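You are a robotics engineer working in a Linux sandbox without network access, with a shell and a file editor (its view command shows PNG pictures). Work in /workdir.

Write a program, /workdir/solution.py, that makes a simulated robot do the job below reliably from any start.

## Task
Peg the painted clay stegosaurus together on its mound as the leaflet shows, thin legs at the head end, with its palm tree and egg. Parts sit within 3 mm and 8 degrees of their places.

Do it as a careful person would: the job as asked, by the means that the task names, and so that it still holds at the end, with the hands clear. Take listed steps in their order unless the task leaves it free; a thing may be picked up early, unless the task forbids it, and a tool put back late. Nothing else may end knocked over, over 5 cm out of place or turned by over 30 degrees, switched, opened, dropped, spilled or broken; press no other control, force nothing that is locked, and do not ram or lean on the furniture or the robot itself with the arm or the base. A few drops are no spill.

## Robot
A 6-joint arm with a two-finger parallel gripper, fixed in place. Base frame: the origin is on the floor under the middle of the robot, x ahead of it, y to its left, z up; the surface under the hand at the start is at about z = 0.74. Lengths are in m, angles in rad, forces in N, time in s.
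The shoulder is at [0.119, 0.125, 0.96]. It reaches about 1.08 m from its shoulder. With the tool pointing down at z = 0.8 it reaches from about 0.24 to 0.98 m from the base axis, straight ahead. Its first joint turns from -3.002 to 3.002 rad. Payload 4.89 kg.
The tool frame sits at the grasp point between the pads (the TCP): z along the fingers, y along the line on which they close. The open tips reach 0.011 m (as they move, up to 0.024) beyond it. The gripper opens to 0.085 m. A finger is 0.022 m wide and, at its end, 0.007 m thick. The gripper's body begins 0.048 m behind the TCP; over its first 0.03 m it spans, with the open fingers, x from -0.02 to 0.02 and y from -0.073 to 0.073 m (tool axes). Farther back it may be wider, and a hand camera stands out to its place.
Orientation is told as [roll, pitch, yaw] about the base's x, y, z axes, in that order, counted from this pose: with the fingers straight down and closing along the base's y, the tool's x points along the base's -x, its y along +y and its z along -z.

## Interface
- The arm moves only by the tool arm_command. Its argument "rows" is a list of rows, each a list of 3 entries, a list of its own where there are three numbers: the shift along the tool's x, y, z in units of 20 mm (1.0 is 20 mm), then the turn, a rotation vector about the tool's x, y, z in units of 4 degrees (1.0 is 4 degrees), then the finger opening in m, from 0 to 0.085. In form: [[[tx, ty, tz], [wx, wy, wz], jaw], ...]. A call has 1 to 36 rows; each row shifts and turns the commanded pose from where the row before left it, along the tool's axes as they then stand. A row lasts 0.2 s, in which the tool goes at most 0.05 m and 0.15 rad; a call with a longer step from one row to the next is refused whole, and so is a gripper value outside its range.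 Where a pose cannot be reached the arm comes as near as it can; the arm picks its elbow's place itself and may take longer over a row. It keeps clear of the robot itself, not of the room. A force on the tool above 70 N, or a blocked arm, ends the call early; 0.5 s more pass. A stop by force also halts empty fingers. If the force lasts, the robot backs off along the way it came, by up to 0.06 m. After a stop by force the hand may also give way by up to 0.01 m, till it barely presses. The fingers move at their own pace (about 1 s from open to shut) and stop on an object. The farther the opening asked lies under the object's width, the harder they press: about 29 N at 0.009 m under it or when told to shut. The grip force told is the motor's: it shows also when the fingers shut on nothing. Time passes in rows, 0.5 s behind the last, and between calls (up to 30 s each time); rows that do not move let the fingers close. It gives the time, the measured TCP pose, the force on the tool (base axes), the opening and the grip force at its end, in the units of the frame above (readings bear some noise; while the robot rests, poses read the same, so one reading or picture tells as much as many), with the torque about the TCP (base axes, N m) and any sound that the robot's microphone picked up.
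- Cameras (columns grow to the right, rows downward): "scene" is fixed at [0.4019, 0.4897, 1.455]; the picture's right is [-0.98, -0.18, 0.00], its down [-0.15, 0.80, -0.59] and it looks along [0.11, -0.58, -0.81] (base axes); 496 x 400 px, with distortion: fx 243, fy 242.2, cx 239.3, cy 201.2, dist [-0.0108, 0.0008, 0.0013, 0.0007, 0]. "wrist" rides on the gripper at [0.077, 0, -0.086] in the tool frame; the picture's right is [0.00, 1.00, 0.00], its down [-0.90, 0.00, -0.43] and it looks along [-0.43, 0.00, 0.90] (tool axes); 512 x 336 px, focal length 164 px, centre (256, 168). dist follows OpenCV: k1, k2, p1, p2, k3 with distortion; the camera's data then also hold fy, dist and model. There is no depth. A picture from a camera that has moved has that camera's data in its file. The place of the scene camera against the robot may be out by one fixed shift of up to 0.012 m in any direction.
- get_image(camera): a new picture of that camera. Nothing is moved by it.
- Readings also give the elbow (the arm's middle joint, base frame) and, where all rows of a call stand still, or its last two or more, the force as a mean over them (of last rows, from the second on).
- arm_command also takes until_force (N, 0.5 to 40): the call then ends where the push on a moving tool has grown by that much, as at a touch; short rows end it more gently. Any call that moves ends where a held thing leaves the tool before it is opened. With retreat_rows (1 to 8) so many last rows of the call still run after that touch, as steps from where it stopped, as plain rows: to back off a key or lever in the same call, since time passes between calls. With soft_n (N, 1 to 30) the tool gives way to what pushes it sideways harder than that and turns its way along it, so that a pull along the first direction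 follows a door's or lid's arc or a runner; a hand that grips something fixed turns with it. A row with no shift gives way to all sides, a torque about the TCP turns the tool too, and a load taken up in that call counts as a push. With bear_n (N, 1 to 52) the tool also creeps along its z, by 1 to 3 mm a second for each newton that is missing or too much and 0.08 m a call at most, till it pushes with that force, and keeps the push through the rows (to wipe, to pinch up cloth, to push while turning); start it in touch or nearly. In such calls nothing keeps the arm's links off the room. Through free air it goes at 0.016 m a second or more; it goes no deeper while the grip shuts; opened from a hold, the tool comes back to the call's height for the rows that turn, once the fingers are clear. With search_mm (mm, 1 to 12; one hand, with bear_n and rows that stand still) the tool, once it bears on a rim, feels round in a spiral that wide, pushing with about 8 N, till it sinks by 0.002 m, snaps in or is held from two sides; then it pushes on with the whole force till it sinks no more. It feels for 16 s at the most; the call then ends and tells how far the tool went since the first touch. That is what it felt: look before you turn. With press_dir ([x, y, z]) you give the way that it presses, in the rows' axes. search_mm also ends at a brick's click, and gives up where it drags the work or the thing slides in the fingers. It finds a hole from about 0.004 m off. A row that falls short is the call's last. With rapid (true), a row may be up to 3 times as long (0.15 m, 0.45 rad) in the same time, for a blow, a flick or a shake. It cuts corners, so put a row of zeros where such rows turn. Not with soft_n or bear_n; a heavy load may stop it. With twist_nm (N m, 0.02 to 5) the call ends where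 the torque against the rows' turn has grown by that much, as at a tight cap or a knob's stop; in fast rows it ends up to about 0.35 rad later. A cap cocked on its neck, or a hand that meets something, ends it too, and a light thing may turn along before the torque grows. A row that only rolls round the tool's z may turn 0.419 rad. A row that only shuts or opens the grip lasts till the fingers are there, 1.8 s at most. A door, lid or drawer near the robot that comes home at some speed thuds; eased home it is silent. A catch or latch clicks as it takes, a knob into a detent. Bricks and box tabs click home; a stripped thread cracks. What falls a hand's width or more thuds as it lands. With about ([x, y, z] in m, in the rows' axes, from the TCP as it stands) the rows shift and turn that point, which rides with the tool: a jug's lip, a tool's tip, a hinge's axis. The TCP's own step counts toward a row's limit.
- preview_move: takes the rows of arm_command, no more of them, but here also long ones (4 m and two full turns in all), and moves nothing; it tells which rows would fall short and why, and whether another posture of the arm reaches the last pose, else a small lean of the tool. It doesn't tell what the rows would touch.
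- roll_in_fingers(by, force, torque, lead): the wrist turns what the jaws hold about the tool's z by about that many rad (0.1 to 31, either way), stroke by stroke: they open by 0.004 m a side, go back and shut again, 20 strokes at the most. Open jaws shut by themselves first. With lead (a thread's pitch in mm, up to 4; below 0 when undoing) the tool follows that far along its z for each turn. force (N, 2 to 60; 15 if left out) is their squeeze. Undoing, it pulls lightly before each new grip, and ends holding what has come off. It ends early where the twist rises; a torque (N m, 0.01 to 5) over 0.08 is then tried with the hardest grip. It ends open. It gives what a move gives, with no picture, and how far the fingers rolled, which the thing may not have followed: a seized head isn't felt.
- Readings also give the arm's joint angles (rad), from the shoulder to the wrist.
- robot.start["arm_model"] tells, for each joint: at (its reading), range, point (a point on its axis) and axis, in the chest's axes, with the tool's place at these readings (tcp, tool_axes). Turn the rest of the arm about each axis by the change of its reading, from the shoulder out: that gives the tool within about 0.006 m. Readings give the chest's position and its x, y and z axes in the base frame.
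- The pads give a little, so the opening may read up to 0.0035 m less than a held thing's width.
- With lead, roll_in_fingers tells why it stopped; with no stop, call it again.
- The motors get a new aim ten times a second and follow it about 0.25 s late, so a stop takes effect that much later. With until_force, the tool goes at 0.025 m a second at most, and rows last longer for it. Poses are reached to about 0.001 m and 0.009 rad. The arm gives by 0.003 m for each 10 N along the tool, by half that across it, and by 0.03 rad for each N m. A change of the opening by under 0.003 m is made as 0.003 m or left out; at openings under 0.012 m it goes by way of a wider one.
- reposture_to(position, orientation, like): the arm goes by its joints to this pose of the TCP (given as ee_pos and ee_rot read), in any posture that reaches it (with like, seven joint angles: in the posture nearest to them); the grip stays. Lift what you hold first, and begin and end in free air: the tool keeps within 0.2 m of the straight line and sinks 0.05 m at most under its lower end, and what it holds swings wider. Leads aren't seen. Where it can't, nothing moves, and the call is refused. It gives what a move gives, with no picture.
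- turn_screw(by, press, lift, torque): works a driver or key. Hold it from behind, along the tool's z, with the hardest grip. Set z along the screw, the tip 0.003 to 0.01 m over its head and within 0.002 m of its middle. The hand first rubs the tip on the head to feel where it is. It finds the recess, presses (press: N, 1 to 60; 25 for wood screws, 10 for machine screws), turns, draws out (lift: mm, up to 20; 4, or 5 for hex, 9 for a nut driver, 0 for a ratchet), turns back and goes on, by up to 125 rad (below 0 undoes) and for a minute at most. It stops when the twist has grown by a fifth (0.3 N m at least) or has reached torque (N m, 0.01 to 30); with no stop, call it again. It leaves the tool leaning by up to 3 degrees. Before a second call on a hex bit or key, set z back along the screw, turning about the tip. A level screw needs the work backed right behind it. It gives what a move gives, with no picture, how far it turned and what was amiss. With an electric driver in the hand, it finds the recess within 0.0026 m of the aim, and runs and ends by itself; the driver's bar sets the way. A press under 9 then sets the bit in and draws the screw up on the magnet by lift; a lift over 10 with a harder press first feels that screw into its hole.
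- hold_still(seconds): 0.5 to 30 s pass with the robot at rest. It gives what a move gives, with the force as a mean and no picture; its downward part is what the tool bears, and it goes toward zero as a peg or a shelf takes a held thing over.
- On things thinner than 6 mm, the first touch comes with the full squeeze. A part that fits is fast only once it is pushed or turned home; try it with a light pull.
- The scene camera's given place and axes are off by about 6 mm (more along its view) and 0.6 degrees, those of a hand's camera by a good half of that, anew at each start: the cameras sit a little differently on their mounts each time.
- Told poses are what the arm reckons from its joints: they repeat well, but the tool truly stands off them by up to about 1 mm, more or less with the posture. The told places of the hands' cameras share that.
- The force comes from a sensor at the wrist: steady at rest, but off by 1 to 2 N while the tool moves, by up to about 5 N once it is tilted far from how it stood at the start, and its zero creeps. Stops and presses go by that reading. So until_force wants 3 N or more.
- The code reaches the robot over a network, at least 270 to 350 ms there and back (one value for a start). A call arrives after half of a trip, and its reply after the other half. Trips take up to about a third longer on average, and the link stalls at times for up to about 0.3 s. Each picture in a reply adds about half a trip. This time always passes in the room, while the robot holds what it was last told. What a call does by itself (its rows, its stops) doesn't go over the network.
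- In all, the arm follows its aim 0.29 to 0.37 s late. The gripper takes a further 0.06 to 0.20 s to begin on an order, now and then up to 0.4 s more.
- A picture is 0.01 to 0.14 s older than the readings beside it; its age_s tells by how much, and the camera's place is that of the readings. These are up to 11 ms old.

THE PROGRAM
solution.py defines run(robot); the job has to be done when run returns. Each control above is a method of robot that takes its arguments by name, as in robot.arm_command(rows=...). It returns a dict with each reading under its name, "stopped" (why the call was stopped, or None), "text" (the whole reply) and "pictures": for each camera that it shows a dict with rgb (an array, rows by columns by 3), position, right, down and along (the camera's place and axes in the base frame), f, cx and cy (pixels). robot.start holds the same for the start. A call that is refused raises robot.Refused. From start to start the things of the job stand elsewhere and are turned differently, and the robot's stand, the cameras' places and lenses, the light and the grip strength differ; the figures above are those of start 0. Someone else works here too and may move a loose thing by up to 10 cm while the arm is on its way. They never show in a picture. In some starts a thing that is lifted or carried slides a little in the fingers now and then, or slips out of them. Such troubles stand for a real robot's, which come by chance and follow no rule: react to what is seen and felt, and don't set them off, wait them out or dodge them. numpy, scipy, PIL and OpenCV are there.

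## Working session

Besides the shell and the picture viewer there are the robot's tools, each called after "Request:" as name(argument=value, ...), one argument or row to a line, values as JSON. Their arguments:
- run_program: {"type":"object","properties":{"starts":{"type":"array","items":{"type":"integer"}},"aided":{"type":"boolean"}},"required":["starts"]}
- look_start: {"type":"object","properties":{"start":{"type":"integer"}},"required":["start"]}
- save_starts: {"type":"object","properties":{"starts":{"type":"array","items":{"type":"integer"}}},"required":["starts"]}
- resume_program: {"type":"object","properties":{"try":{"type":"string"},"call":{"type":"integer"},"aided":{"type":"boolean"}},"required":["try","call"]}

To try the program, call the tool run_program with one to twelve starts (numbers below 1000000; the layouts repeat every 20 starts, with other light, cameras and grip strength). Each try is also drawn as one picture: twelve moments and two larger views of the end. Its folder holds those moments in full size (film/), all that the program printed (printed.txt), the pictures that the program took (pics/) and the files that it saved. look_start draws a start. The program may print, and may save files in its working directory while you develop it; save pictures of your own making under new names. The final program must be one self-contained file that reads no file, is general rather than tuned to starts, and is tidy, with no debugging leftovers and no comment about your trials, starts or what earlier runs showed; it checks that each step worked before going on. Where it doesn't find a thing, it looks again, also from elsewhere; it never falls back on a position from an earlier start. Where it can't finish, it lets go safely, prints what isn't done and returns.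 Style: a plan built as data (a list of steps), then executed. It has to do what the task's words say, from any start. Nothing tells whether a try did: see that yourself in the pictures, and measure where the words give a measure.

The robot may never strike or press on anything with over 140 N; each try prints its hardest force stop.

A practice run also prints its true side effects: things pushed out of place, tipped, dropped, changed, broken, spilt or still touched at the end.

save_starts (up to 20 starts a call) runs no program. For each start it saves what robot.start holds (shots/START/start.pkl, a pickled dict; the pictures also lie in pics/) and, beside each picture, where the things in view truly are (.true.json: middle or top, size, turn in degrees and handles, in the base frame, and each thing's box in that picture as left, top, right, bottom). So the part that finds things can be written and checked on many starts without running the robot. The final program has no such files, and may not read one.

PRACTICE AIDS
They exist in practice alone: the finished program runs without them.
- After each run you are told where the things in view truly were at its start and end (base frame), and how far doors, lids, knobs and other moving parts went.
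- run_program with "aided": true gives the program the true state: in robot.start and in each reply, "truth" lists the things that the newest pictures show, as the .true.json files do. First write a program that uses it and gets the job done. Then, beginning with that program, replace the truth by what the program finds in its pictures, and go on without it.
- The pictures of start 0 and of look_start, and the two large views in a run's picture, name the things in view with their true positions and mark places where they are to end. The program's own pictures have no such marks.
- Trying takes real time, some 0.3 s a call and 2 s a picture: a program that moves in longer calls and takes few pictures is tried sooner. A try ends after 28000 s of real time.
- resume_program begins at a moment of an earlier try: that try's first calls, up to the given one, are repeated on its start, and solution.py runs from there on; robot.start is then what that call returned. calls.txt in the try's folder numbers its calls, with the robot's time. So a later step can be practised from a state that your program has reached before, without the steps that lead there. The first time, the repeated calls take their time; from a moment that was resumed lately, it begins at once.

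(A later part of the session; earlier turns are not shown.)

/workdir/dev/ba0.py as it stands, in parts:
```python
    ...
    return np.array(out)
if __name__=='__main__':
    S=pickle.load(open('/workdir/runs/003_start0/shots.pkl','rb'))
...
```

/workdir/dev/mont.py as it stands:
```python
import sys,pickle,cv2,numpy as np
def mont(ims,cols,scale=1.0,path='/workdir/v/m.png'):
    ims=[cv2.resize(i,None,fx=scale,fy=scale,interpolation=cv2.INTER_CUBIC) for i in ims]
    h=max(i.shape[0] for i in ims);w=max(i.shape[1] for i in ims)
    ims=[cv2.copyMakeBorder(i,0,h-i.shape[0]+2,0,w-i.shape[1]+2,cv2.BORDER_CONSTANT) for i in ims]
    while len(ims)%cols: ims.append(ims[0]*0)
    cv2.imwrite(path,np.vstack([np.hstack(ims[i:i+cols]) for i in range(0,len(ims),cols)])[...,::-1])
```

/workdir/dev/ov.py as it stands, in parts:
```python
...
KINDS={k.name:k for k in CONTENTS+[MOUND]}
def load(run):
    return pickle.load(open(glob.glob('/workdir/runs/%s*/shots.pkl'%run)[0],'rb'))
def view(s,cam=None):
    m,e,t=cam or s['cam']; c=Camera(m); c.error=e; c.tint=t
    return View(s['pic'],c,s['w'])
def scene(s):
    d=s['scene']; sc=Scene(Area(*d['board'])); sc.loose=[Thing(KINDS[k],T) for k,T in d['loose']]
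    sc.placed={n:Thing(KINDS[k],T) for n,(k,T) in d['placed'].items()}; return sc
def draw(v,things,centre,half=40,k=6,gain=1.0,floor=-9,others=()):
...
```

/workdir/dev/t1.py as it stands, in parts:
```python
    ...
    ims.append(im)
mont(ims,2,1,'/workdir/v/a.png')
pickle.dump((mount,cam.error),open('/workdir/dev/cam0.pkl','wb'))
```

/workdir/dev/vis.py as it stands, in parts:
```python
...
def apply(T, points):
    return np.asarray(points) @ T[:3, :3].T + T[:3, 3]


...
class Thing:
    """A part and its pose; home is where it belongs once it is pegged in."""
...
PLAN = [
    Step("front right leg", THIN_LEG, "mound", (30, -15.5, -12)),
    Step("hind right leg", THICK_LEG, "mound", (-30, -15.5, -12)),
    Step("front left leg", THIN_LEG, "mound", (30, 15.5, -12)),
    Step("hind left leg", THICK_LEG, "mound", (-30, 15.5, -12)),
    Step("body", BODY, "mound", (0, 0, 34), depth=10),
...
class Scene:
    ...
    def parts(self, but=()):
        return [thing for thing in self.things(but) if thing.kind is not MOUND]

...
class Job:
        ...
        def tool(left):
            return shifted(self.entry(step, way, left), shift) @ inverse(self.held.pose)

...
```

```bash
cd /workdir; grep -v "'find'" runs/009_start0/log.txt | sed -n '/front right leg/,$p' | sed 's/  */ /g' | cut -c1-200 | sed -n '1,215p'
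```

```text
===== front right leg cpu 10.6
 way [ 0. 0. 41.9] rv[0. 0. 0.] spin -90 skew 0
 62.5 pick/travel [578.9 126.3 845.4] yaw -0 lean [0. 0.2] e [ 0.3 1. -0.5] F [ 0.4 -0.2 0.1] w 34.8 
 62.5 look 12 TRUTH thin green leg [0.578, 0.125, 0.782] yaw -90.0 tilt 0
 fit ['remeasure', 'measure'] thin leg v [12] sup 0.89 n 54 err 0.25 d [-0.24 -0.01 -0.04] [-0. -0. -0.] at [578.4 125.3 782. ] hd -0.0
 67.5 pick/feel [578.2 126.1 794.4] yaw -0 lean [-0. 0.3] e [-0.2 0.8 -1.5] F [-0.4 -0.4 -0.1] w 34.4 
 67.5 look 13 TRUTH thin green leg [0.578, 0.125, 0.782] yaw -90.0 tilt 0
 fit ['remeasure', 'measure'] thin leg v [12, 13] sup 0.94 n 131 err 0.29 d [-0.19 -0. -0.14] [-0. -0. -0.] at [578.2 125.3 781.8] hd -0.0
 69.6 carry_out/pick [578.1 125.1 794.6] yaw -0 lean [-0. 0.3] e [-0.3 0.9 -1.3] F [0. 0.1 0. ] w 34.8 
 71.2 pick/grip [578.1 125.1 794.6] yaw -0 lean [-0. 0.3] e [-0.3 0.9 -1.3] F [ 0.1 0.1 -0.1] w 20.0 
 75.0 place/travel [753.7 150.5 825.2] yaw -0 lean [-0. 0.3] e [-0.1 0.3 -1.6] F [-0.5 -0.8 -0.3] w 20.0 
 75.0 look 14 TRUTH thin green leg [0.753, 0.151, 0.813] yaw -90.0 tilt 0
 fit ['place', 'sight'] thin leg hand v [14] sup 0.79 n 33 err 0.32 d [0.19 0.09 0.1 ] [ 0.1 0.3 -0. ] at [ 0. 0.1 12.9] hd 179.8
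 fit ['place', 'sight'] mound v [14] sup 1.00 n 106 err 0.18 d [-0.01 -0.17 -0. ] [0. 0. 0.] at [738.4 120. 762.1] hd 90.0
 77.5 advance/feel [753.5 150.6 818.3] yaw -0 lean [-0. 0.3] e [-0.3 0.6 -1. ] F [-0.3 -0.1 -0.1] w 20.0 
 tip miss [ 0.28 -0.57 1. ] steps [-0. -1. -0.] [ 1. -1. 0.]
 78.9 advance/feel [753.9 149.4 816.2] yaw -0 lean [ 0.6 -0.1] e [ 0.1 0.4 -0.9] F [-0.4 -0.4 0. ] w 20.0 
 tip miss [-0.4 0.19 0.9 ] steps [-0. 0. 0.] [0. 1. 0.]
 80.4 advance/feel [753.8 149.6 813.2] yaw -0 lean [0.5 0.4] e [ 0. 0.6 -1.8] F [-0.2 -0.5 -0.5] w 20.0 
 tip miss [0.06 0.07 1.8 ] steps [0. 0. 0.] [0. 0. 0.]
 82.2 advance/feel [754.1 149.5 806.2] yaw -0 lean [0.5 0.4] e [ 0.3 0.5 -1.6] F [ 0.4 -0.6 0.2] w 20.0 
 84.0 advance/feel [754.1 149.4 800.6] yaw -0 lean [0.5 0.4] e [0.3 0.4 1.3] F [ 0.1 -0.5 0.3] w 20.0 STOP stopped in row 5: the force on the tool changed by as much as was asked; the commanded pose n
 85.4 place/grip [754.1 149.4 800.6] yaw -0 lean [0.5 0.4] e [0. 0. 0.] F [-0.1 -0.5 0.2] w 28.4 
 87.9 carry_out/place [753.7 149.6 852.2] yaw -0 lean [0.5 0.4] e [-0.4 0.2 0. ] F [ 0.1 -0.3 -0.8] w 28.4 
 87.9 look 15 TRUTH thin green leg [0.754, 0.15, 0.788] yaw -90.0 tilt 0
 fit ['place', 'sits'] thin leg v [15] sup 0.91 n 53 err 0.21 d [ 0.15 -0.41 -0.1 ] [-0.2 -1. 0. ] at [754.1 149.8 788. ] hd 0.0
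===== hind right leg cpu 11.7
 way [ 0. 0. 41.6] rv[0. 0. 0.] spin -90 skew 0
 91.9 pick/travel [578.7 75.2 845.3] yaw -0 lean [0.1 0.2] e [ 0.1 -0.1 -0.2] F [ 0.1 -0.2 -0.2] w 41.6 
 91.9 look 16 TRUTH thick green leg [0.578, 0.075, 0.782] yaw -90.0 tilt 0
 fit ['remeasure', 'measure'] thick leg v [16] sup 0.98 n 66 err 0.26 d [-0.19 -0.1 -0.05] [-0. -0. 0.] at [578.4 75.2 781.9] hd 0.0
 96.9 pick/feel [578.8 75. 794.4] yaw -0 lean [0.1 0.1] e [ 0.4 -0.2 -1.1] F [ 0.3 -0.3 -0.2] w 41.6 
 96.9 look 17 TRUTH thick green leg [0.578, 0.075, 0.782] yaw -90.0 tilt 0
 fit ['remeasure', 'measure'] thick leg v [16, 17] sup 0.95 n 164 err 0.28 d [-0.12 -0.06 -0.17] [-0. -0. 0.] at [578.3 75.2 781.7] hd 0.0
 99.1 pick/grip [578.8 75.1 794.5] yaw -0 lean [0.1 0.2] e [ 0.4 -0.1 -1. ] F [ 0.2 -0.2 0.1] w 26.0 
 103.0 place/travel [754.9 90.4 825.7] yaw -0 lean [0.1 0.2] e [ 0.5 0.4 -1. ] F [ 0. -0.3 -0.5] w 26.0 
 103.0 look 18 TRUTH thick green leg [0.754, 0.091, 0.813] yaw -90.0 tilt 0
 fit ['place', 'sight'] thick leg hand v [18] sup 0.86 n 50 err 0.32 d [-0.04 0.11 0.15] [ 0. 0.4 -0. ] at [ 0.4 0.1 12.8] hd 179.8
 fit ['place', 'sight'] mound v [18] sup 0.97 n 89 err 0.18 d [ 0.08 -0.11 0. ] [-0. 0. 0.] at [738.5 120.1 762.1] hd 90.0
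 105.4 advance/feel [754.8 90.3 818.6] yaw -0 lean [0.1 0.2] e [ 0.3 0.2 -0.6] F [ 0. -0.3 -0.1] w 26.0 
 tip miss [-0.25 -0.21 0.64] steps [-0. -0. 0.] [0. 0. 0.]
 107.6 advance/feel [754.8 90.4 807.3] yaw -0 lean [0.1 0.2] e [ 0.3 0.3 -0.4] F [-0.4 -0.3 -0.1] w 26.0 
 109.6 advance/feel [754.9 90.3 800.6] yaw -0 lean [0.1 0.2] e [0.4 0.2 1.4] F [ 0.2 -0.5 0.4] w 26.0 STOP stopped in row 5: the force on the tool 
 111.3 place/grip [754.9 90.4 800.6] yaw -0 lean [0.1 0.2] e [0. 0.1 0. ] F [-0.1 -0.5 0.2] w 34.4 
 113.7 carry_out/place [754.7 90.5 851.9] yaw -0 lean [0.1 0.1] e [-0.2 0.2 0.2] F [-0.1 -0.3 -0.7] w 34.4 
 113.7 look 19 TRUTH thick green leg [0.754, 0.091, 0.788] yaw -90.0 tilt 0
 fit ['place', 'sits'] thick leg v [19] sup 1.00 n 65 err 0.22 d [ 0.48 0.33 -0.21] [-0.1 -0.7 0. ] at [754.4 90.5 787.8] hd -0.0
===== front left leg cpu 12.9
 way [ 0. 0. 41.9] rv[0. 0. 0.] spin -90 skew 0
 117.9 pick/travel [578.1 225.4 845.3] yaw -0 lean [0.1 0.1] e [-0.5 0.1 -0.4] F [ 0. -0.4 -0.2] w 34.4 
 117.9 look 20 TRUTH thin green leg [0.578, 0.225, 0.782] yaw -90.0 tilt 0
 fit ['remeasure', 'measure'] thin leg v [20] sup 0.89 n 54 err 0.26 d [ 0.02 -0.04 -0.05] [ 0. -0. 0.] at [578.6 225.2 781.8] hd 0.0
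 122.9 pick/feel [578.5 224.4 794.8] yaw -0 lean [0.1 0.2] e [-0.1 -0.8 -0.9] F [0.1 0. 0.6] w 34.4 
 122.9 look 21 TRUTH thin green leg [0.578, 0.225, 0.782] yaw -90.0 tilt 0
 fit ['remeasure', 'measure'] thin leg v [20, 21] sup 0.93 n 130 err 0.23 d [ 0.02 -0.05 -0.04] [ 0. -0. 0.] at [578.6 225.2 781.7] hd 0.0
 124.9 carry_out/pick [578.3 225.9 794.9] yaw -0 lean [0.1 0.2] e [-0.3 -0.4 -0.8] F [ 0.1 -0.4 0.2] w 34.4 
 126.7 pick/grip [578.3 225.6 794.9] yaw -0 lean [-0. 0.2] e [-0.3 -0.7 -0.8] F [ 0.2 -1.6 0.4] w 20.0 
 131.2 place/travel [722.4 150. 826.2] yaw -0 lean [0.1 0.1] e [-0.3 -0.1 -1. ] F [-0.5 -0.3 -0.1] w 20.0 
 131.2 look 22 TRUTH thin green leg [0.722, 0.15, 0.813] yaw -90.0 tilt 0
 fit ['place', 'sight'] thin leg hand v [22] sup 0.77 n 31 err 0.39 d [ 0.12 0.11 -0.03] [ 0.1 1.4 -0. ] at [-0.2 0.1 13.1] hd 179.9
 fit ['place', 'sight'] mound v [22] sup 1.00 n 62 err 0.16 d [ 0.02 -0.01 -0. ] [-0. -0. -0.] at [738.4 120.2 762.1] hd 90.0
 133.5 advance/feel [722.5 149.9 818.4] yaw -0 lean [0.1 0.2] e [-0.1 -0.3 -1.3] F [ 0.3 -0.4 -0.1] w 20.0 
 tip miss [0.12 0.28 1.32] steps [ 0. 0. -0.] [0. 0. 0.]
 135.8 advance/feel [722.5 150.1 807. ] yaw -0 lean [0.1 0.2] e [-0.1 -0.1 -1.2] F [-0.1 0. -0.3] w 20.0 
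 137.7 advance/feel [722.5 149.8 800.7] yaw -0 lean [0.1 0.2] e [-0.1 -0.4 1. ] F [ 0.2 -0.2 -0.1] w 20.0 STOP stopped in row 5: the force on the tool 
 139.3 place/grip [722.5 149.8 800.8] yaw -0 lean [0.1 0.2] e [0. 0. 0.1] F [-0.1 -0.3 0. ] w 28.4 
 141.8 carry_out/place [722.4 150. 851.7] yaw -0 lean [0.1 0.2] e [-0.1 0.2 -0.2] F [-0.4 -0.4 -0.6] w 28.4 
 141.8 look 23 TRUTH thin green leg [0.722, 0.15, 0.788] yaw -90.0 tilt 0
 fit ['place', 'sits'] thin leg v [23] sup 0.87 n 54 err 0.26 d [-0.13 0.04 0.03] [-0.3 -0.3 -0. ] at [722.8 150.2 788.1] hd -0.0
===== hind left leg cpu 14.0
 way [ 0. 0. 41.6] rv[0. 0. 0.] spin -90 skew 0
 145.5 pick/travel [578.3 175.4 845.6] yaw -0 lean [0.1 0.1] e [-0.3 0.2 0.1] F [ 0. -0.1 0.2] w 41.6 
 145.5 look 24 TRUTH thick green leg [0.578, 0.175, 0.782] yaw -90.0 tilt 0
 fit ['remeasure', 'measure'] thick leg v [24] sup 0.98 n 66 err 0.24 d [ 0.04 -0.04 -0.06] [ 0. -0. -0.] at [578.6 175.2 781.8] hd -0.0
 150.5 pick/feel [578.4 175.3 794.7] yaw -0 lean [0.1 0.1] e [-0.2 0.1 -0.7] F [-0.3 -0.1 0.7] w 41.6 
 150.5 look 25 TRUTH thick green leg [0.578, 0.175, 0.782] yaw -90.0 tilt 0
 fit ['remeasure', 'measure'] thick leg v [24, 25] sup 0.94 n 163 err 0.27 d [-0.25 0.02 -0.17] [ 0. -0. -0.] at [578.4 175.2 781.7] hd -0.0
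 152.7 pick/grip [578.4 175.3 794.7] yaw -0 lean [0.1 0.2] e [-0.2 0.1 -0.7] F [0. 0.2 0.9] w 26.0 
 157.6 place/travel [723. 90.4 826.4] yaw -0 lean [0.1 0.2] e [ 0.1 0.2 -0.7] F [-0.3 -0.1 -0.1] w 26.0 
 157.6 look 26 TRUTH thick green leg [0.723, 0.091, 0.814] yaw -90.0 tilt 0
 fit ['place', 'sight'] thick leg hand v [26] sup 0.76 n 50 err 0.41 d [-0.06 0.1 -0.04] [0.1 0.3 0. ] at [-0.1 0.1 13. ] hd 179.8
 fit ['place', 'sight'] mound v [26] sup 1.00 n 46 err 0.20 d [-0.21 -0.28 -0. ] [-0. -0. 0.] at [738.2 119.9 762.1] hd 90.0
 159.9 advance/feel [723.1 90.5 819. ] yaw -0 lean [0.1 0.2] e [ 0.4 0.6 -0.6] F [-0.1 0. -0.4] w 26.0 
 tip miss [-0.31 -0.6 0.6 ] steps [ 0. -1. 0.] [1. 1. 0.]
 161.4 advance/feel [723.5 88.7 816. ] yaw -0 lean [0.6 0.8] e [ 0.8 -0.1 -1.4] F [-0.1 0. -0.1] w 26.0 
 tip miss [-0.26 0.87 1.39] steps [-0. 1. -0.] [-1. 0. 0.]
 162.8 advance/feel [723.2 90.2 813.9] yaw -0 lean [0.1 0.7] e [ 0.5 0.3 -1.4] F [ 0. -0.1 0. ] w 26.0 
 tip miss [-0.04 -0.31 1.39] steps [-0. -0. 0.] [0. 0. 0.]
 164.6 advance/feel [723.2 90. 807.2] yaw -0 lean [0.1 0.7] e [ 0.5 0.1 -0.9] F [-0.3 0. 0.2] w 26.0 
 166.5 advance/feel [723.2 90.1 800.9] yaw -0 lean [0.1 0.7] e [0.5 0.2 1.3] F [ 0. -0.3 0.8] w 26.0 STOP stopped in row 5: the force on the tool 
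 167.9 place/grip [723.2 90.2 800.8] yaw -0 lean [0.1 0.7] e [ 0. 0.1 -0.1] F [ 0.1 -0.2 0.1] w 34.4 
 170.3 carry_out/place [723.3 90.1 852.1] yaw -0 lean [0.1 0.7] e [0.1 0. 0.2] F [-0.1 -0.1 -0.5] w 34.4 
 170.3 look 27 TRUTH thick green leg [0.722, 0.09, 0.788] yaw -90.0 tilt 0
 fit ['place', 'sits'] thick leg v [27] sup 1.00 n 65 err 0.23 d [ 0.13 -0. -0.1 ] [-0. -0.7 -0. ] at [723. 90.2 788. ] hd 0.0
===== body cpu 15.1
 way [ 0. 0. 31.5] rv[ 0. 0. 180.] spin 0 skew 0
 175.2 pick/travel [773.6 365.3 840. ] yaw -90 lean [-0.1 -0. ] e [ 0.1 -0. -0.4] F [-0.3 0. 0. ] w 72.4 
 175.2 look 28 TRUTH green dinosaur body [0.773, 0.365, 0.78] yaw -90.0 tilt 0
 fit ['remeasure', 'measure'] body v [28] sup 0.98 n 335 err 0.37 d [-0.3 0.15 -0.06] [0. 0. 0.3] at [773.2 365.5 780.4] hd 90.3
 180.4 pick/feel [773.5 365.2 783.4] yaw -90 lean [-0.1 -0. ] e [ 0.3 -0.3 0. ] F [ 0.2 -0.8 -0.1] w 72.4 
 180.4 look 29 TRUTH green dinosaur body [0.773, 0.365, 0.78] yaw -90.0 tilt 0
 fit ['remeasure', 'measure'] body v [28, 29] sup 0.95 n 709 err 0.44 d [ 0.01 -0.03 -0. ] [0. 0. 0.1] at [773.2 365.4 780.4] hd 90.4
 182.8 pick/grip [773.5 365.1 782.6] yaw -90 lean [-0.1 -0. ] e [ 0.3 -0.4 -0.8] F [-0.4 -0.4 0.2] w 56.8 
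 187.3 place/travel [738.3 119.6 860.6] yaw -90 lean [-0.5 0. ] e [ 0.1 -0.1 -1. ] F [ 0. 0.1 -4. ] w 56.8 
 187.3 look 30 TRUTH green dinosaur body [0.738, 0.12, 0.858] yaw -90.0 tilt 0
 fit ['place', 'sight'] body hand v [30] sup 0.93 n 349 err 0.46 d [-0.54 0.09 -0.22] [0.3 0.4 0. ] at [-0.4 0.1 2.8] hd -0.3
 fit ['place', 'sight'] mound v [30] sup 0.97 n 40 err 0.30 d [-0.1 0.02 0. ] [0. 0. 0.] at [738.3 120.2 762.1] hd 90.0
 189.7 advance/feel [738.2 119.6 853.5] yaw -90 lean [-0. 0.2] e [-0.1 -0.4 -0.6] F [-0.1 -0.4 -4. ] w 56.8 
 tip miss [0.06 0.25 0.58] steps [0. 0. 0.] [0. 0. 0.]
 191.9 advance/feel [738.8 120. 842.2] yaw -90 lean [0. 0.1] e [ 0.5 0. -0.4] F [-0.3 -0.3 -4. ] w 56.8 
 193.9 advance/feel [738.3 119.8 836.8] yaw -90 lean [0. 0.1] e [-0. -0.2 0.7] F [ 0.5 -0.1 -1.7] w 56.8 
 195.3 place/grip [738.1 120. 835.8] yaw -90 lean [0. 0.1] e [-0.2 0. -0.3] F [-0.2 -0.1 0. ] w 65.6 
 197.7 carry_out/place [738. 120.1 895.1] yaw -90 lean [0. 0.1] e [-0.3 0.1 0.2] F [-0.4 -0.2 -0.6] w 65.6 
 197.7 look 31 TRUTH green dinosaur body [0.738, 0.12, 0.834] yaw -90.0 tilt 0
 fit ['place', 'sits'] body v [31] sup 0.99 n 352 err 0.34 d [ 0.31 0.16 -0.3 ] [ 0.2 0.2 -0.1] at [738.7 120.4 834.3] hd 89.9
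===== head cpu 15.6
 way [27. 0. 26.6] rv[0. 0. 0.] spin 0 skew 0
 206.4 pick/travel [589.1 382.5 814.2] yaw 90 lean [0. 0.] e [0.6 0.4 0.4] F [-0.2 -0.3 -0.7] w 41.6 
 206.4 look 32 TRUTH green dinosaur head [0.588, 0.378, 0.765] yaw -90.0 tilt 0
 fit ['remeasure', 'measure'] head v [32] sup 0.91 n 101 err 0.34 d [-0.26 0.05 -0.09] [-0. -0. 0.1] at [588.3 378. 764.9] hd 90.2
 210.6 pick/feel [589. 382.3 778.8] yaw 90 lean [0. 0.] e [0.7 0.1 0.4] F [-0.4 -0.1 -0.2] w 41.6 
 210.6 look 33 TRUTH green dinosaur head [0.62, 0.326, 0.765] yaw -95.0 tilt 0
 fit ['remeasure', 'measure'] head v [32, 33] sup 0.41 n 218 err 0.33 d [-0. 0.09 -0.15] [-0. -0. 0.] at [588.3 378.1 764.8] hd 90.2
 213.2 pick/remeasure [588.6 382.3 813.2] yaw 90 lean [-0.1 -0. ] e [ 0.3 0.1 -0.1] F [-0.3 -0.1 -0.5] w 41.6 
 218.6 look_at/travel [613.8 338.2 924.7] yaw -0 lean [ 0.2 -0.1] e [ 0.5 0.2 -0.2] F [-0.8 -0.3 -0.1] w 84.8 
 218.6 look 34 TRUTH green dinosaur head [0.62, 0.326, 0.765] yaw -95.0 tilt 0
 221.0 look_at/travel [613.9 417.9 925.1] yaw -0 lean [ 0.1 -0.1] e [ 0.6 -0.1 0.2] F [-0.6 -0.7 -0.2] w 84.8 
 221.0 look 35 TRUTH green dinosaur head [0.62, 0.326, 0.765] yaw -95.0 tilt 0
PRINT head: the head had moved; trying again
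 way [27. 0. 26.6] rv[0. 0. 0.] spin 0 skew 0
 227.9 pick/travel [621. 329.9 814. ] yaw 85 lean [-0. -0.2] e [0.3 0. 0.1] F [-0.1 -0.7 -0.1] w 41.6 
 227.9 look 36 TRUTH green dinosaur head [0.62, 0.326, 0.765] yaw -95.0 tilt 0
 fit ['remeasure', 'measure'] head v [36] sup 0.90 n 102 err 0.35 d [-0.26 -0.15 -0.08] [-0. 0. -0.4] at [620.1 325.6 765.1] hd 85.3
 232.2 pick/feel [620.9 329.9 778.2] yaw 85 lean [-0. -0.2] e [ 0.4 0.1 -0.3] F [-0.1 -0.2 0.2] w 41.6 
 232.2 look 37 TRUTH green dinosaur head [0.62, 0.326, 0.765] yaw -95.0 tilt 0
 fit ['remeasure', 'measure'] head v [36, 37] sup 0.92 n 221 err 0.40 d [ 0.06 -0.14 -0.15] [-0. 0. 0.1] at [620.2 325.5 764.9] hd 85.5
 234.6 pick/grip [621. 329.9 778.4] yaw 85 lean [-0.1 -0.1] e [ 0.5 0.1 -0.1] F [-0.4 -0.2 0.1] w 25.6 
 239.3 place/travel [738.3 241.1 833.8] yaw 90 lean [-0.2 -0.4] e [-0.1 -0.5 -0.9] F [ 0. -0.4 -0.6] w 25.6 
 239.3 look 38 TRUTH green dinosaur head [0.738, 0.237, 0.821] yaw -91.0 tilt 0
 fit ['place', 'sight'] head hand v [38] sup 0.73 n 75 err 0.42 d [-0.02 0.23 0.06] [0. 0.9 0.2] at [ 4.5 0.2 13.2] hd -179.9
 fit ['place', 'sight'] body v [38] sup 0.70 n 378 err 0.46 d [-0.08 0.08 -0.24] [-0.4 0.3 -0.1] at [738.4 120.3 834.3] hd 89.9
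 241.3 advance/feel [739. 240.8 833.4] yaw 90 lean [0.2 0.2] e [ 0.4 -0.4 -0.1] F [-0.3 0. -0.7] w 25.6 
 tip miss [-0.28 0.35 0.15] steps [-0. 0. 0.] [0. 0. 0.]
 243.1 advance/feel [737.9 232.8 832.9] yaw 90 lean [0.2 0.1] e [-0.7 1. -0.7] F [0.5 3.8 0.1] w 25.6 
 244.6 advance/feel [737.9 232.4 832.9] yaw 90 lean [ 0.2 -0.1] e [-0.7 15.4 -0.8] F [ 0.1 2.1 -0.9] w 25.6 STOP stopped in row 3: the force on the tool 
 246.6 place/push_in [739.7 241.4 833.3] yaw 90 lean [0.6 0.5] e [ 1.1 -0.4 -0.2] F [-0.6 -0.6 -0.7] w 25.6 
 246.6 look 39 TRUTH green dinosaur head [0.739, 0.237, 0.82] yaw -91.0 tilt 1
 fit ['place', 'sight'] head hand v [39] sup 0.73 n 75 err 0.40 d [-0.1 0.22 0.06] [0. 1.1 0.2] at [ 4.4 0.2 13.2] hd -179.9
 fit ['place', 'sight'] body v [39] sup 0.72 n 372 err 0.44 d [ 0.09 -0.97 -0.21] [-0.3 0.2 -0.5] at [738.5 119.3 834.3] hd 89.5
 248.6 advance/feel [740.3 239.2 834.1] yaw 89 lean [0.1 0.4] e [ 0.8 -0.9 0.3] F [-0.6 -0.2 -0.7] w 25.6 
 tip miss [-0.64 0.97 -0.55] steps [-1. 0. -0.] [1. 0. 1.]
 250.0 advance/feel [739.2 238. 833.7] yaw 90 lean [ 0.2 -0.1] e [ 0.8 -1. -0.1] F [-0.1 -0.5 -0.9] w 25.6 
 tip miss [0.03 0.94 0.26] steps [0. 0. 0.] [0. 0. 0.]
 251.9 advance/feel [738.4 233.2 833.8] yaw 90 lean [ 0.2 -0.1] e [ 0. 2.5 -0.1] F [ 0. 1.7 -0.9] w 25.6 STOP stopped in row 4: the force on the tool 
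 253.9 place/push_in [738.6 239.8 834.2] yaw 90 lean [ 0.3 -0.6] e [ 0.2 -0.9 0.4] F [-0.3 -0.5 -1.1] w 25.6 
 253.9 look 40 TRUTH green dinosaur head [0.738, 0.236, 0.821] yaw -91.0 tilt 1
 fit ['place', 'sight'] head hand v [40] sup 0.71 n 75 err 0.42 d [-0.03 0.22 0.04] [0. 1. 0.2] at [ 4.4 0.2 13.2] hd -179.9
 fit ['place', 'sight'] body v [40] sup 0.69 n 140 err 0.47 d [-0.21 -1.2 0.01] [-0. -0. -0.4] at [738.2 119. 834.6] hd 89.6
 255.9 advance/feel [739.4 239.3 836.1] yaw 90 lean [-0.2 -0.3] e [ 0.3 -0.5 0.1] F [-0.5 -0.7 -1.2] w 25.6 
 tip miss [-0.59 0.5 -0.02] steps [-0. 0. -0.] [ 0. 1. -1.]
 257.4 advance/feel [739. 237.9 836.1] yaw 89 lean [ 0.5 -0.1] e [-0.1 -0.8 0.1] F [-0.1 -0.3 -1. ] w 25.6 
 tip miss [ 0.69 0.84 -0.16] steps [ 0. -0. -0.] [ 0. -1. 1.]
 258.8 advance/feel [739.2 237.1 835.9] yaw 89 lean [ 0.1 -0.2] e [ 0.1 -0.5 -0.1] F [-0.5 -0.1 -1.1] w 25.6 
 tip miss [-0. 0.53 0.09] steps [-0. 0. 0.] [0. 0. 0.]
 260.6 advance/feel [738.7 230. 836.1] yaw 89 lean [ 0.1 -0.3] e [-0.3 -0.4 0.1] F [-0.3 0.4 -2. ] w 25.6 
 262.8 advance/feel [739. 218.5 836. ] yaw 89 lean [ 0.1 -0.3] e [ 0.1 2.9 -0. ] F [-0.1 -0.2 -2.3] w 25.6 STOP stopped in row 7: the force on the tool 
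 264.3 place/grip [739.1 218.5 836. ] yaw 89 lean [ 0. -0.3] e [0.1 0. 0. ] F [ 0. -0.7 -0.4] w 34.8 
 266.3 carry_out/place [739.1 218.6 870.6] yaw 89 lean [ 0. -0.3] e [0.1 0.1 0.4] F [ 0.1 -0.4 -0.8] w 34.8 
 266.3 look 41 TRUTH green dinosaur head [0.739, 0.215, 0.821] yaw -92.0 tilt 2
 fit ['place', 'sits'] head v [41] sup 0.95 n 78 err 0.36 d [ 1.17 -0.59 -1.53] [-2.4 0.3 -1.5] at [739.5 214.4 820.1] hd 88.5
===== tail cpu 17.2
 way [-30. 0. 26.1] rv[ 0. 0. 180.] spin 0 skew 8
 274.4 pick/travel [679.2 369.8 814.1] yaw -90 lean [ 0.1 -0. ] e [ 0.4 -0.4 0.4] F [ 0.1 -0.5 -0.5] w 40.8 
 274.4 look 42 TRUTH green dinosaur tail [0.678, 0.363, 0.764] yaw -90.0 tilt 0
 fit ['remeasure', 'measure'] tail v [42] sup 1.00 n 135 err 0.31 d [-0.11 -0.02 -0.06] [ 0. -0. 0.1] at [678.6 363.4 764.9] hd 89.8
 278.6 pick/feel [679. 369.8 778.3] yaw -90 lean [ 0.1 -0. ] e [ 0.4 -0.4 0.3] F [-0.2 0. -0.4] w 40.8 
 278.6 look 43 TRUTH green dinosaur tail [0.678, 0.363, 0.764] yaw -90.0 tilt 0
 fit ['remeasure', 'measure'] tail v [42, 43] sup 1.00 n 296 err 0.36 d [-0.11 -0.02 -0.12] [ 0. -0. 0.] at [678.5 363.4 764.8] hd 89.8
 281.0 pick/grip [679. 369.9 778.5] yaw -90 lean [ 0.1 -0. ] e [ 0.4 -0.3 0.5] F [-0.3 0.1 0. ] w 25.6 
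 288.1 place/travel [744.1 -5.9 835.7] yaw -83 lean [0.4 0.1] e [ 0.3 -0.7 0.3] F [-0.1 0.1 -0.9] w 25.6 
 288.1 look 44 TRUTH green dinosaur tail [0.745, -0.013, 0.822] yaw -83.0 tilt 1
 fit ['place', 'sight'] tail hand v [44] sup 0.87 n 131 err 0.40 d [-0.79 0.07 -0.06] [0. 0.6 0.6] at [-7.3 0. 13.5] hd 0.3
 fit ['place', 'sight'] body v [44] sup 0.83 n 352 err 0.39 d [ 0.38 -1.15 -0.03] [ 0.2 -0.1 -0.5] at [738.8 119. 834.5] hd 89.5
 290.1 advance/feel [744.7 -4.9 834.5] yaw -83 lean [0.4 0.1] e [ 0.4 -0.3 -0.3] F [-0.2 -0.4 -1.1] w 25.6 
 tip miss [-0.31 0.31 0.36] steps [-0. 0. 0.] [0. 0. 0.]
 292.7 advance/feel [741.7 3.6 835.2] yaw -88 lean [0.5 0.2] e [ 1.3 -0.8 0.4] F [ 0. -3.1 -0.5] w 25.6 
 294.7 advance/feel [738.5 4.6 835.5] yaw -90 lean [0.6 0.1] e [ 0.6 -14.8 0.6] F [ 0.2 -2.5 -0.6] w 25.6 STOP stopped in row 5: the force on the tool 
 297.7 place/push_in [743.6 -5. 834. ] yaw -83 lean [0.1 0.4] e [-0.7 0.2 -0.8] F [ 0.1 0.1 -1.1] w 25.6 
 297.7 look 45 TRUTH green dinosaur tail [0.744, -0.012, 0.82] yaw -84.0 tilt 1
 fit ['place', 'sight'] tail hand v [45] sup 0.91 n 131 err 0.44 d [-0.77 0.05 -0.07] [0. 0.6 0.5] at [-7.3 0. 13.5] hd 0.3
 fit ['place', 'sight'] body v [45] sup 0.90 n 343 err 0.44 d [ 0.21 1.25 -0.06] [ 0.2 -0.1 -0.6] at [738.6 121.4 834.5] hd 89.4
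 299.7 advance/feel [743.3 -2. 834.2] yaw -83 lean [0.1 0.4] e [-0.5 0.2 -0.5] F [ 0. -0.4 -0.9] w 25.6 
 tip miss [ 0.14 -0.33 0.38] steps [ 0. -0. 0.] [ 1. -1. 0.]
 301.1 advance/feel [744.1 -1.1 833.8] yaw -83 lean [0.5 0.9] e [ 0.3 0. -1. ] F [-0.4 -0.1 -0.6] w 25.6 
 tip miss [-0.74 -0.28 0.35] steps [-0. 0. 1.] [-1. 0. 1.]
 302.6 advance/feel [743.7 0. 835.4] yaw -83 lean [0.6 0.4] e [-0.2 0. -0.4] F [ 0. -0.6 -1. ] w 25.6 
 tip miss [ 0.05 -0.1 -0.81] steps [ 0. 0. -1.] [0. 0. 0.]
 305.2 advance/feel [740.1 7.1 834.1] yaw -87 lean [0.6 0.3] e [ 0.2 0.3 -0.7] F [ 0.3 -0.3 -0.8] w 25.6 
 308.0 advance/feel [737.3 18.6 834.8] yaw -91 lean [0.6 0.3] e [-0.1 -3.2 -0. ] F [ 0.4 -1.8 -0.9] w 25.6 STOP stopped in row 10: the force on the tool 
 309.6 place/grip [737.3 18.5 834.7] yaw -91 lean [0.6 0.3] e [ 0. -0.1 -0.1] F [ 0.5 -0.3 -0.6] w 34.4 
 311.8 carry_out/place [737.2 18.8 869.9] yaw -91 lean [0.6 0.3] e [-0.1 0.2 -0.9] F [ 0.4 -0.2 -0.9] w 34.4 
 311.8 look 46 TRUTH green dinosaur tail [0.737, 0.011, 0.82] yaw -91.0 tilt 2
 fit ['place', 'sits'] tail v [46] sup 1.00 n 115 err 0.22 d [-0.67 0.45 -1.22] [ 2.1 0.6 -2. ] at [737.5 11.9 820.3] hd 87.9
===== front yellow plate cpu 17.9
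 way [ 0. 0. 45.9] rv[ 0. 0. 180.] spin 0 skew 0
 315.9 pick/travel [583.5 -65.1 824.7] yaw -90 lean [-0.1 0.1] e [-0.1 -0.5 -0.5] F [ 0. -0.3 -0.2] w 22.4 
 315.9 look 47 TRUTH yellow back plate [0.583, -0.065, 0.771] yaw -90.0 tilt 0
 fit ['remeasure', 'measure'] yellow plate v [47] sup 0.83 n 47 err 0.40 d [-0.02 0.89 0. ] [-0. 0. -1.] at [583.6 -63.7 771.7] hd 89.2
 319.7 pick/feel [583.2 -64.2 799.8] yaw -91 lean [-0.1 0.1] e [-0.4 -0.5 -0.1] F [ 0. 0.1 -0.4] w 22.4 
 319.7 look 48 TRUTH yellow back plate [0.583, -0.065, 0.771] yaw -90.0 tilt 0
 fit ['remeasure', 'measure'] yellow plate v [47, 48] sup 0.79 n 103 err 0.36 d [-0.12 -0.03 0.01] [-0. 0. -0.3] at [583.5 -63.7 771.7] hd 88.9
 321.8 pick/grip [583.2 -64.3 799.9] yaw -91 lean [-0.1 0.1] e [-0.4 -0.6 -0. ] F [ 0.1 -0.1 -0.3] w 6.8 
 327.9 place/travel [738.9 172. 916.2] yaw -90 lean [0.1 0.5] e [-0.1 -0.6 -0.2] F [ 0. -0.5 0. ] w 6.8 
 327.9 look 49 TRUTH yellow back plate [0.739, 0.172, 0.888] yaw -90.0 tilt 0
 fit ['place', 'sight'] yellow plate hand v [49] sup 0.89 n 19 err 0.44 d [-0.24 0.02 -0.1 ] [ 0. -3.7 0. ] at [-0.5 0. 28. ] hd 0.4
```

```bash
cd /workdir && grep -v "'find'" runs/009_start0/log.txt | sed -n '/front yellow plate/,$p' | sed 's/  */ /g' | cut -c1-170 | sed -n '11,85p'; grep -m1 STOP runs/009_start0/log.txt | cut -c 120-; cd dev; cat > t3.py <<'E'
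from ov import *
def show(run,idx,half=45,k=6,cols=3,gain=1.):
    S=load(run); ims=[]
    for i in idx:
        s=S[i]; v=view(s); sc=scene(s); st=[p for p in PLAN if p.name==s['step']][0]
        if s['held']:
            t=Thing(KINDS[s['held'][0]],v.tool@s['held'][1]); th=[t,sc.placed[st.host]]; fl=-9; c=apply(t.pose,(st.tip+t.kind.middle)/2)
        elif st.name in sc.placed:
            t=sc.placed[st.name]; th=[t,sc.placed[st.host]]; fl=-9; c=t.middle
        else:
            t=min(sc.loose,key=lambda t:np.linalg.norm(t.middle-v.tool[:3,3])); th=[t]; fl=sc.floor+.015*bool(t.kind.stand); c=t.middle
        im=draw(v,th,c,half=half,k=k,floor=fl,gain=gain,others=[p for p in sc.parts() if p not in th]); cv2.putText(im,'%d %s'%(i,s['step']),(4,16),0,.55,(255,255,255),1); ims.append(im)
    mont(ims,cols,1,'/workdir/v/a.png')
if __name__=='__main__':
    a=sys.argv; show(a[1],eval(a[2]),*[eval(x) for x in a[3:]])
E
python t3.py 009 "(38,44,48,49,56,57)"
```

```text
 327.9 look 49 TRUTH yellow back plate [0.739, 0.172, 0.888] yaw -90.0 tilt 0
 fit ['place', 'sight'] yellow plate hand v [49] sup 0.89 n 19 err 0.44 d [-0.24 0.02 -0.1 ] [ 0. -3.7 0. ] at [-0.5 0. 28. ] hd 0.4
 fit ['place', 'sight'] body v [49] sup 0.97 n 145 err 0.36 d [-0.1 1.73 -0.04] [0.1 0.2 0.2] at [738.3 121.9 834.5] hd 90.1
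 330.5 advance/feel [738.4 172.1 908. ] yaw -90 lean [-0.5 3.6] e [-0. -0.3 -0.6] F [ 0. -0.2 -0.4] w 6.8 
 tip miss [0.22 0.56 0.61] steps [-0. 0. 0.] [ 1. -1. 0.]
 331.9 advance/feel [738.4 172.1 906.3] yaw -90 lean [0.2 4.6] e [-0. -0.3 -0.1] F [-0.6 0.1 0. ] w 6.8 
 tip miss [-0.37 -0.21 0.08] steps [0. 0. 0.] [-1. 1. 0.]
 333.4 advance/feel [738.4 172.3 904.2] yaw -90 lean [-0.2 4. ] e [-0. -0.2 -0.1] F [-0.2 -0.3 -0.1] w 6.8 
 tip miss [-0.01 0.05 0.1 ] steps [-0. 0. 0.] [0. 0. 0.]
 335.2 advance/feel [738.6 172. 897. ] yaw -90 lean [-0.2 3.9] e [ 0.2 -0.5 -0.1] F [-0.5 -1.3 1. ] w 6.8 
 337.2 advance/feel [738.2 171.6 889.3] yaw -90 lean [-0.2 3.8] e [-0.2 -0.9 3.1] F [-0.1 -1.5 -0.7] w 6.8 STOP stopped in row 6: the force on the tool 
 338.8 place/grip [738.2 171.8 889.4] yaw -90 lean [-0.2 3.8] e [0. 0.2 0.1] F [-0.3 -0.2 -0.4] w 16.0 
 340.8 carry_out/place [738. 171.7 914.1] yaw -90 lean [-0.2 3.8] e [-0.2 0.1 0.2] F [-0.5 -0.4 0. ] w 16.0 
 340.8 look 50 TRUTH yellow back plate [0.738, 0.174, 0.86] yaw -90.0 tilt 0
 fit ['place', 'sits'] yellow plate v [50] sup 0.79 n 47 err 0.44 d [0.12 1.93 0.05] [-0.9 0.5 1.1] at [738.5 174. 859.8] hd 91.1
===== front orange plate cpu 18.3
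 way [ 0. 0. 45.9] rv[ 0. 0. 180.] spin 0 skew 0
 346.0 pick/travel [ 583.6 -124.1 830.7] yaw -90 lean [-0.1 0.1] e [0.1 0.4 0.6] F [-0.3 -0.5 -0.1] w 22.0 
 346.0 look 51 TRUTH orange back plate [0.583, -0.125, 0.774] yaw -90.0 tilt 0
 fit ['remeasure', 'measure'] orange plate v [51] sup 0.82 n 50 err 0.37 d [0.01 1.97 0. ] [-0. -0. -0.6] at [ 583.5 -122.6 774.1] hd 89.6
 350.0 pick/feel [ 583.7 -122. 800.5] yaw -90 lean [-0.1 0.1] e [0.2 0.6 0.6] F [-0.2 -0.3 -0.1] w 22.0 
 350.0 look 52 TRUTH orange back plate [0.583, -0.125, 0.774] yaw -90.0 tilt 0
 fit ['remeasure', 'measure'] orange plate v [51, 52] sup 0.72 n 108 err 0.38 d [ 0.03 -2.28 0.08] [ 0. 0. -0.7] at [ 583.5 -124.8 774.2] hd 88.9
 352.2 pick/grip [ 583.6 -122. 800.5] yaw -90 lean [-0.1 0.1] e [0.1 0.6 0.6] F [ 0.1 -0.3 0.2] w 7.2 
 358.4 place/travel [738.7 152.6 922.3] yaw -89 lean [-0.4 0.3] e [0.2 0.9 0.6] F [-0.4 -0.5 -0.9] w 6.8 
 358.4 look 53 TRUTH orange back plate [0.739, 0.15, 0.896] yaw -89.0 tilt 1
 fit ['place', 'sight'] orange plate hand v [53] sup 0.68 n 19 err 0.44 d [-0.2 0.04 -0.09] [-0.1 -0.3 0. ] at [-3.1 0.1 26.2] hd 0.7
 fit ['place', 'sight'] body v [53] sup 0.91 n 146 err 0.34 d [ 0.06 1.86 -0.04] [0.2 0.1 0.4] at [738.5 122.1 834.5] hd 90.4
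 360.8 advance/feel [738.8 152.1 914.6] yaw -89 lean [-0.4 0.3] e [0.4 0.4 0.4] F [ 0.1 0. -0.7] w 6.8 
 tip miss [-0.24 -0.43 -0.39] steps [-0. -0. 0.] [-1. 0. 0.]
 362.3 advance/feel [738.7 152.5 912.6] yaw -89 lean [-0.3 -0.2] e [0.3 0.8 0.6] F [ 0. -0.1 -0.9] w 6.8 
 tip miss [-0.27 -0.45 -0.62] steps [-0. -1. -0.] [1. 0. 0.]
 363.7 advance/feel [738.3 151.2 910.6] yaw -89 lean [-0.4 0.3] e [-0.1 0.6 0.7] F [-0.3 0. -0.2] w 6.8 
 tip miss [ 0.22 0.48 -0.69] steps [ 0. 0. -0.] [1. 0. 0.]
 365.5 advance/feel [738.4 150.8 904. ] yaw -89 lean [-0.4 0.8] e [0. 0.2 1.3] F [ 0.7 -1. -0.4] w 6.8 
 367.6 advance/feel [738.3 150.9 895.5] yaw -89 lean [-0.5 0.8] e [-0. 0.3 1.3] F [-0.1 -0.9 0.5] w 6.8 
 369.2 place/grip [738.5 150.8 894.4] yaw -89 lean [-0.5 0.8] e [0.2 0.2 0.2] F [ 0.1 -0.3 -0.5] w 16.0 
 371.2 carry_out/place [738.3 150.7 926.3] yaw -89 lean [-0.4 0.8] e [-0. 0.1 0.9] F [-0.3 -0.3 -0.6] w 16.0 
 371.2 look 54 TRUTH orange back plate [0.738, 0.149, 0.869] yaw -89.0 tilt 0
 fit ['place', 'sits'] orange plate v [54] sup 0.92 n 38 err 0.16 d [ 0.12 2.51 -0.15] [-1.3 2.2 -0.8] at [738.2 149.5 869.2] hd 89.2
===== red plate cpu 18.7
 way [ 0. 0. 45.9] rv[ 0. 0. 180.] spin 0 skew 0
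 375.9 pick/travel [644. -64.5 837.9] yaw -89 lean [0. 0.1] e [0.6 0.1 0.7] F [ 0.2 -0.2 -0.5] w 22.0 
 375.9 look 55 TRUTH red back plate [0.643, -0.065, 0.778] yaw -90.0 tilt 0
 fit ['remeasure', 'measure'] red plate v [55] sup 0.95 n 41 err 0.24 d [0.16 0.53 0.01] [-0. 0. -2.7] at [643.6 -64.1 777.7] hd 87.8
 380.3 pick/feel [643.8 -63.4 800.2] yaw -92 lean [-0. 0.1] e [0.2 0.7 0.2] F [ 0.1 0.1 -0.6] w 22.0 
 380.3 look 56 TRUTH red back plate [0.643, -0.065, 0.778] yaw -90.0 tilt 0
 fit ['remeasure', 'measure'] red plate v [55, 56] sup 0.84 n 117 err 0.37 d [-0.05 -0.23 0.09] [ 0. -0. 2.1] at [643.5 -64.3 777.8] hd 89.9
 382.5 pick/grip [643.7 -63.4 800.2] yaw -92 lean [-0. 0.1] e [0.1 0.7 0.2] F [-0.2 -0.3 -0.7] w 6.8 
 387.9 place/travel [738.4 123. 923.3] yaw -91 lean [-0.2 0.4] e [-0.2 0.3 0.3] F [ 0.5 -0.3 -0.5] w 6.8 
 387.9 look 57 TRUTH red back plate [0.738, 0.122, 0.897] yaw -91.0 tilt 1
 fit ['place', 'sight'] red plate hand v [57] sup 0.76 n 25 err 0.40 d [1.29 0.12 0.32] [-0.1 -0.9 0. ] at [ 0.2 0.1 22.7] hd -1.8
 fit ['place', 'sight'] body v [57] sup 0.94 n 155 err 0.29 d [0.26 1.04 0. ] [0.2 0.1 0.6] at [738.7 121.2 834.6] hd 90.6
 390.4 advance/feel [738.7 123.1 916.6] yaw -91 lean [-0.2 0.4] e [-0.1 1.2 1. ] F [ 0.2 0. -0.6] w 6.8 
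 tip miss [ 0.16 -1.27 -1.02] steps [ 0. -1. -0.] [0. 0. 0.]
 391.8 advance/feel [738.6 121.1 913.6] yaw -91 lean [-0.3 0.4] e [-0.2 0.2 0.2] F [ 0. -0.3 -1.1] w 6.8 
 tip miss [ 0.35 0.73 -0.22] steps [-0. 1. 0.] [-1. -1. 0.]
 393.2 advance/feel [738.8 122.5 911.8] yaw -91 lean [ 0.4 -0. ] e [0. 0.6 0.5] F [ 0.2 -0.2 -0.2] w 6.8 
 tip miss [-0.4 -0.33 -0.53] steps [0. 0. 0.] [-1. 1. 0.]
 395.0 advance/feel [738.6 122.7 904.6] yaw -91 lean [ 0. -0.6] e [-0.2 0.7 0.5] F [ 0. -0.5 -0.9] w 6.8 
 396.9 advance/feel [738.4 122.6 900.8] yaw -91 lean [ 0. -0.6] e [-0.4 0.6 5.2] F [ 0.3 -0.2 -0.4] w 6.8 STOP stopped in row 5: the force on the tool 
 399.5 place/push_in [738.7 121.7 923.1] yaw -91 lean [ 0. -0.6] e [-0.1 -0.2 0. ] F [ 0.3 -0.2 -1. ] w 6.8 
 399.5 look 58 TRUTH red back plate [0.739, 0.12, 0.897] yaw -91.0 tilt 0
 fit ['place', 'sight'] red plate hand v [58] sup 0.62 n 24 err 0.42 d [ 0.21 0.12 -0.01] [-0.1 2.5 0. ] at [-0.6 0.1 22.4] hd -1.8
 fit ['place', 'sight'] body v [58] sup 0.95 n 159 err 0.30 d [ 0.28 0.74 -0.03] [0.1 0.1 0.5] at [738.7 120.9 834.5] hd 90.5
 401.9 advance/feel [738.9 122.2 915.4] yaw -91 lean [-0.1 -2.4] e [ 0.1 -0.1 -0.1] F [ 0.1 -0.4 -0.4] w 6.8 
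 tip miss [-0.21 0.23 0.09] steps [-0. 0. 0.] [0. 0. 0.]
 404.1 advance/feel [738.7 122.3 904.1] yaw -91 lean [-0.1 -2.3] e [-0. -0.1 0.1] F [-0.1 0.5 -0.7] w 6.8 
 405.8 advance/feel [738.8 122.3 900.9] yaw -91 lean [-0.1 -2.3] e [ 0.1 -0.1 5.4] F [ 0.1 -0.5 0.3] w 6.8 STOP stopped in row 4: the force on the tool 
 408.4 place/push_in [738.8 122.3 922.8] yaw -91 lean [-0.1 -2.3] e [ 0. -0. -0.2] F [-0.1 -0.2 -1.4] w 6.8 
 408.4 look 59 TRUTH red back plate [0.739, 0.12, 0.896] yaw -91.0 tilt 2
 fit ['place', 'sight'] red plate hand v [59] sup 0.60 n 25 err 0.34 d [ 0.18 0.14 -0.01] [-0.2 2.6 0.1] at [-0.6 0.2 22.4] hd -1.8
 fit ['place', 'sight'] body v [59] sup 0.96 n 161 err 0.30 d [ 0.56 0.18 -0.03] [0.1 0.1 0.4] at [739. 120.4 834.5] hd 90.4
 410.9 advance/feel [739.1 123. 915.2] yaw -91 lean [-0.1 -2.3] e [ 0. -0.2 -0.3] F [ 0.2 -0.3 -0.6] w 6.8 
 tip miss [-0.14 0.1 0.29] steps [-0. 0. 0.] [0. 0. 0.]
 row 5: the force on the tool changed by as much as was asked; the commanded pose now lies on the row's line, as far along as the tool got 
```

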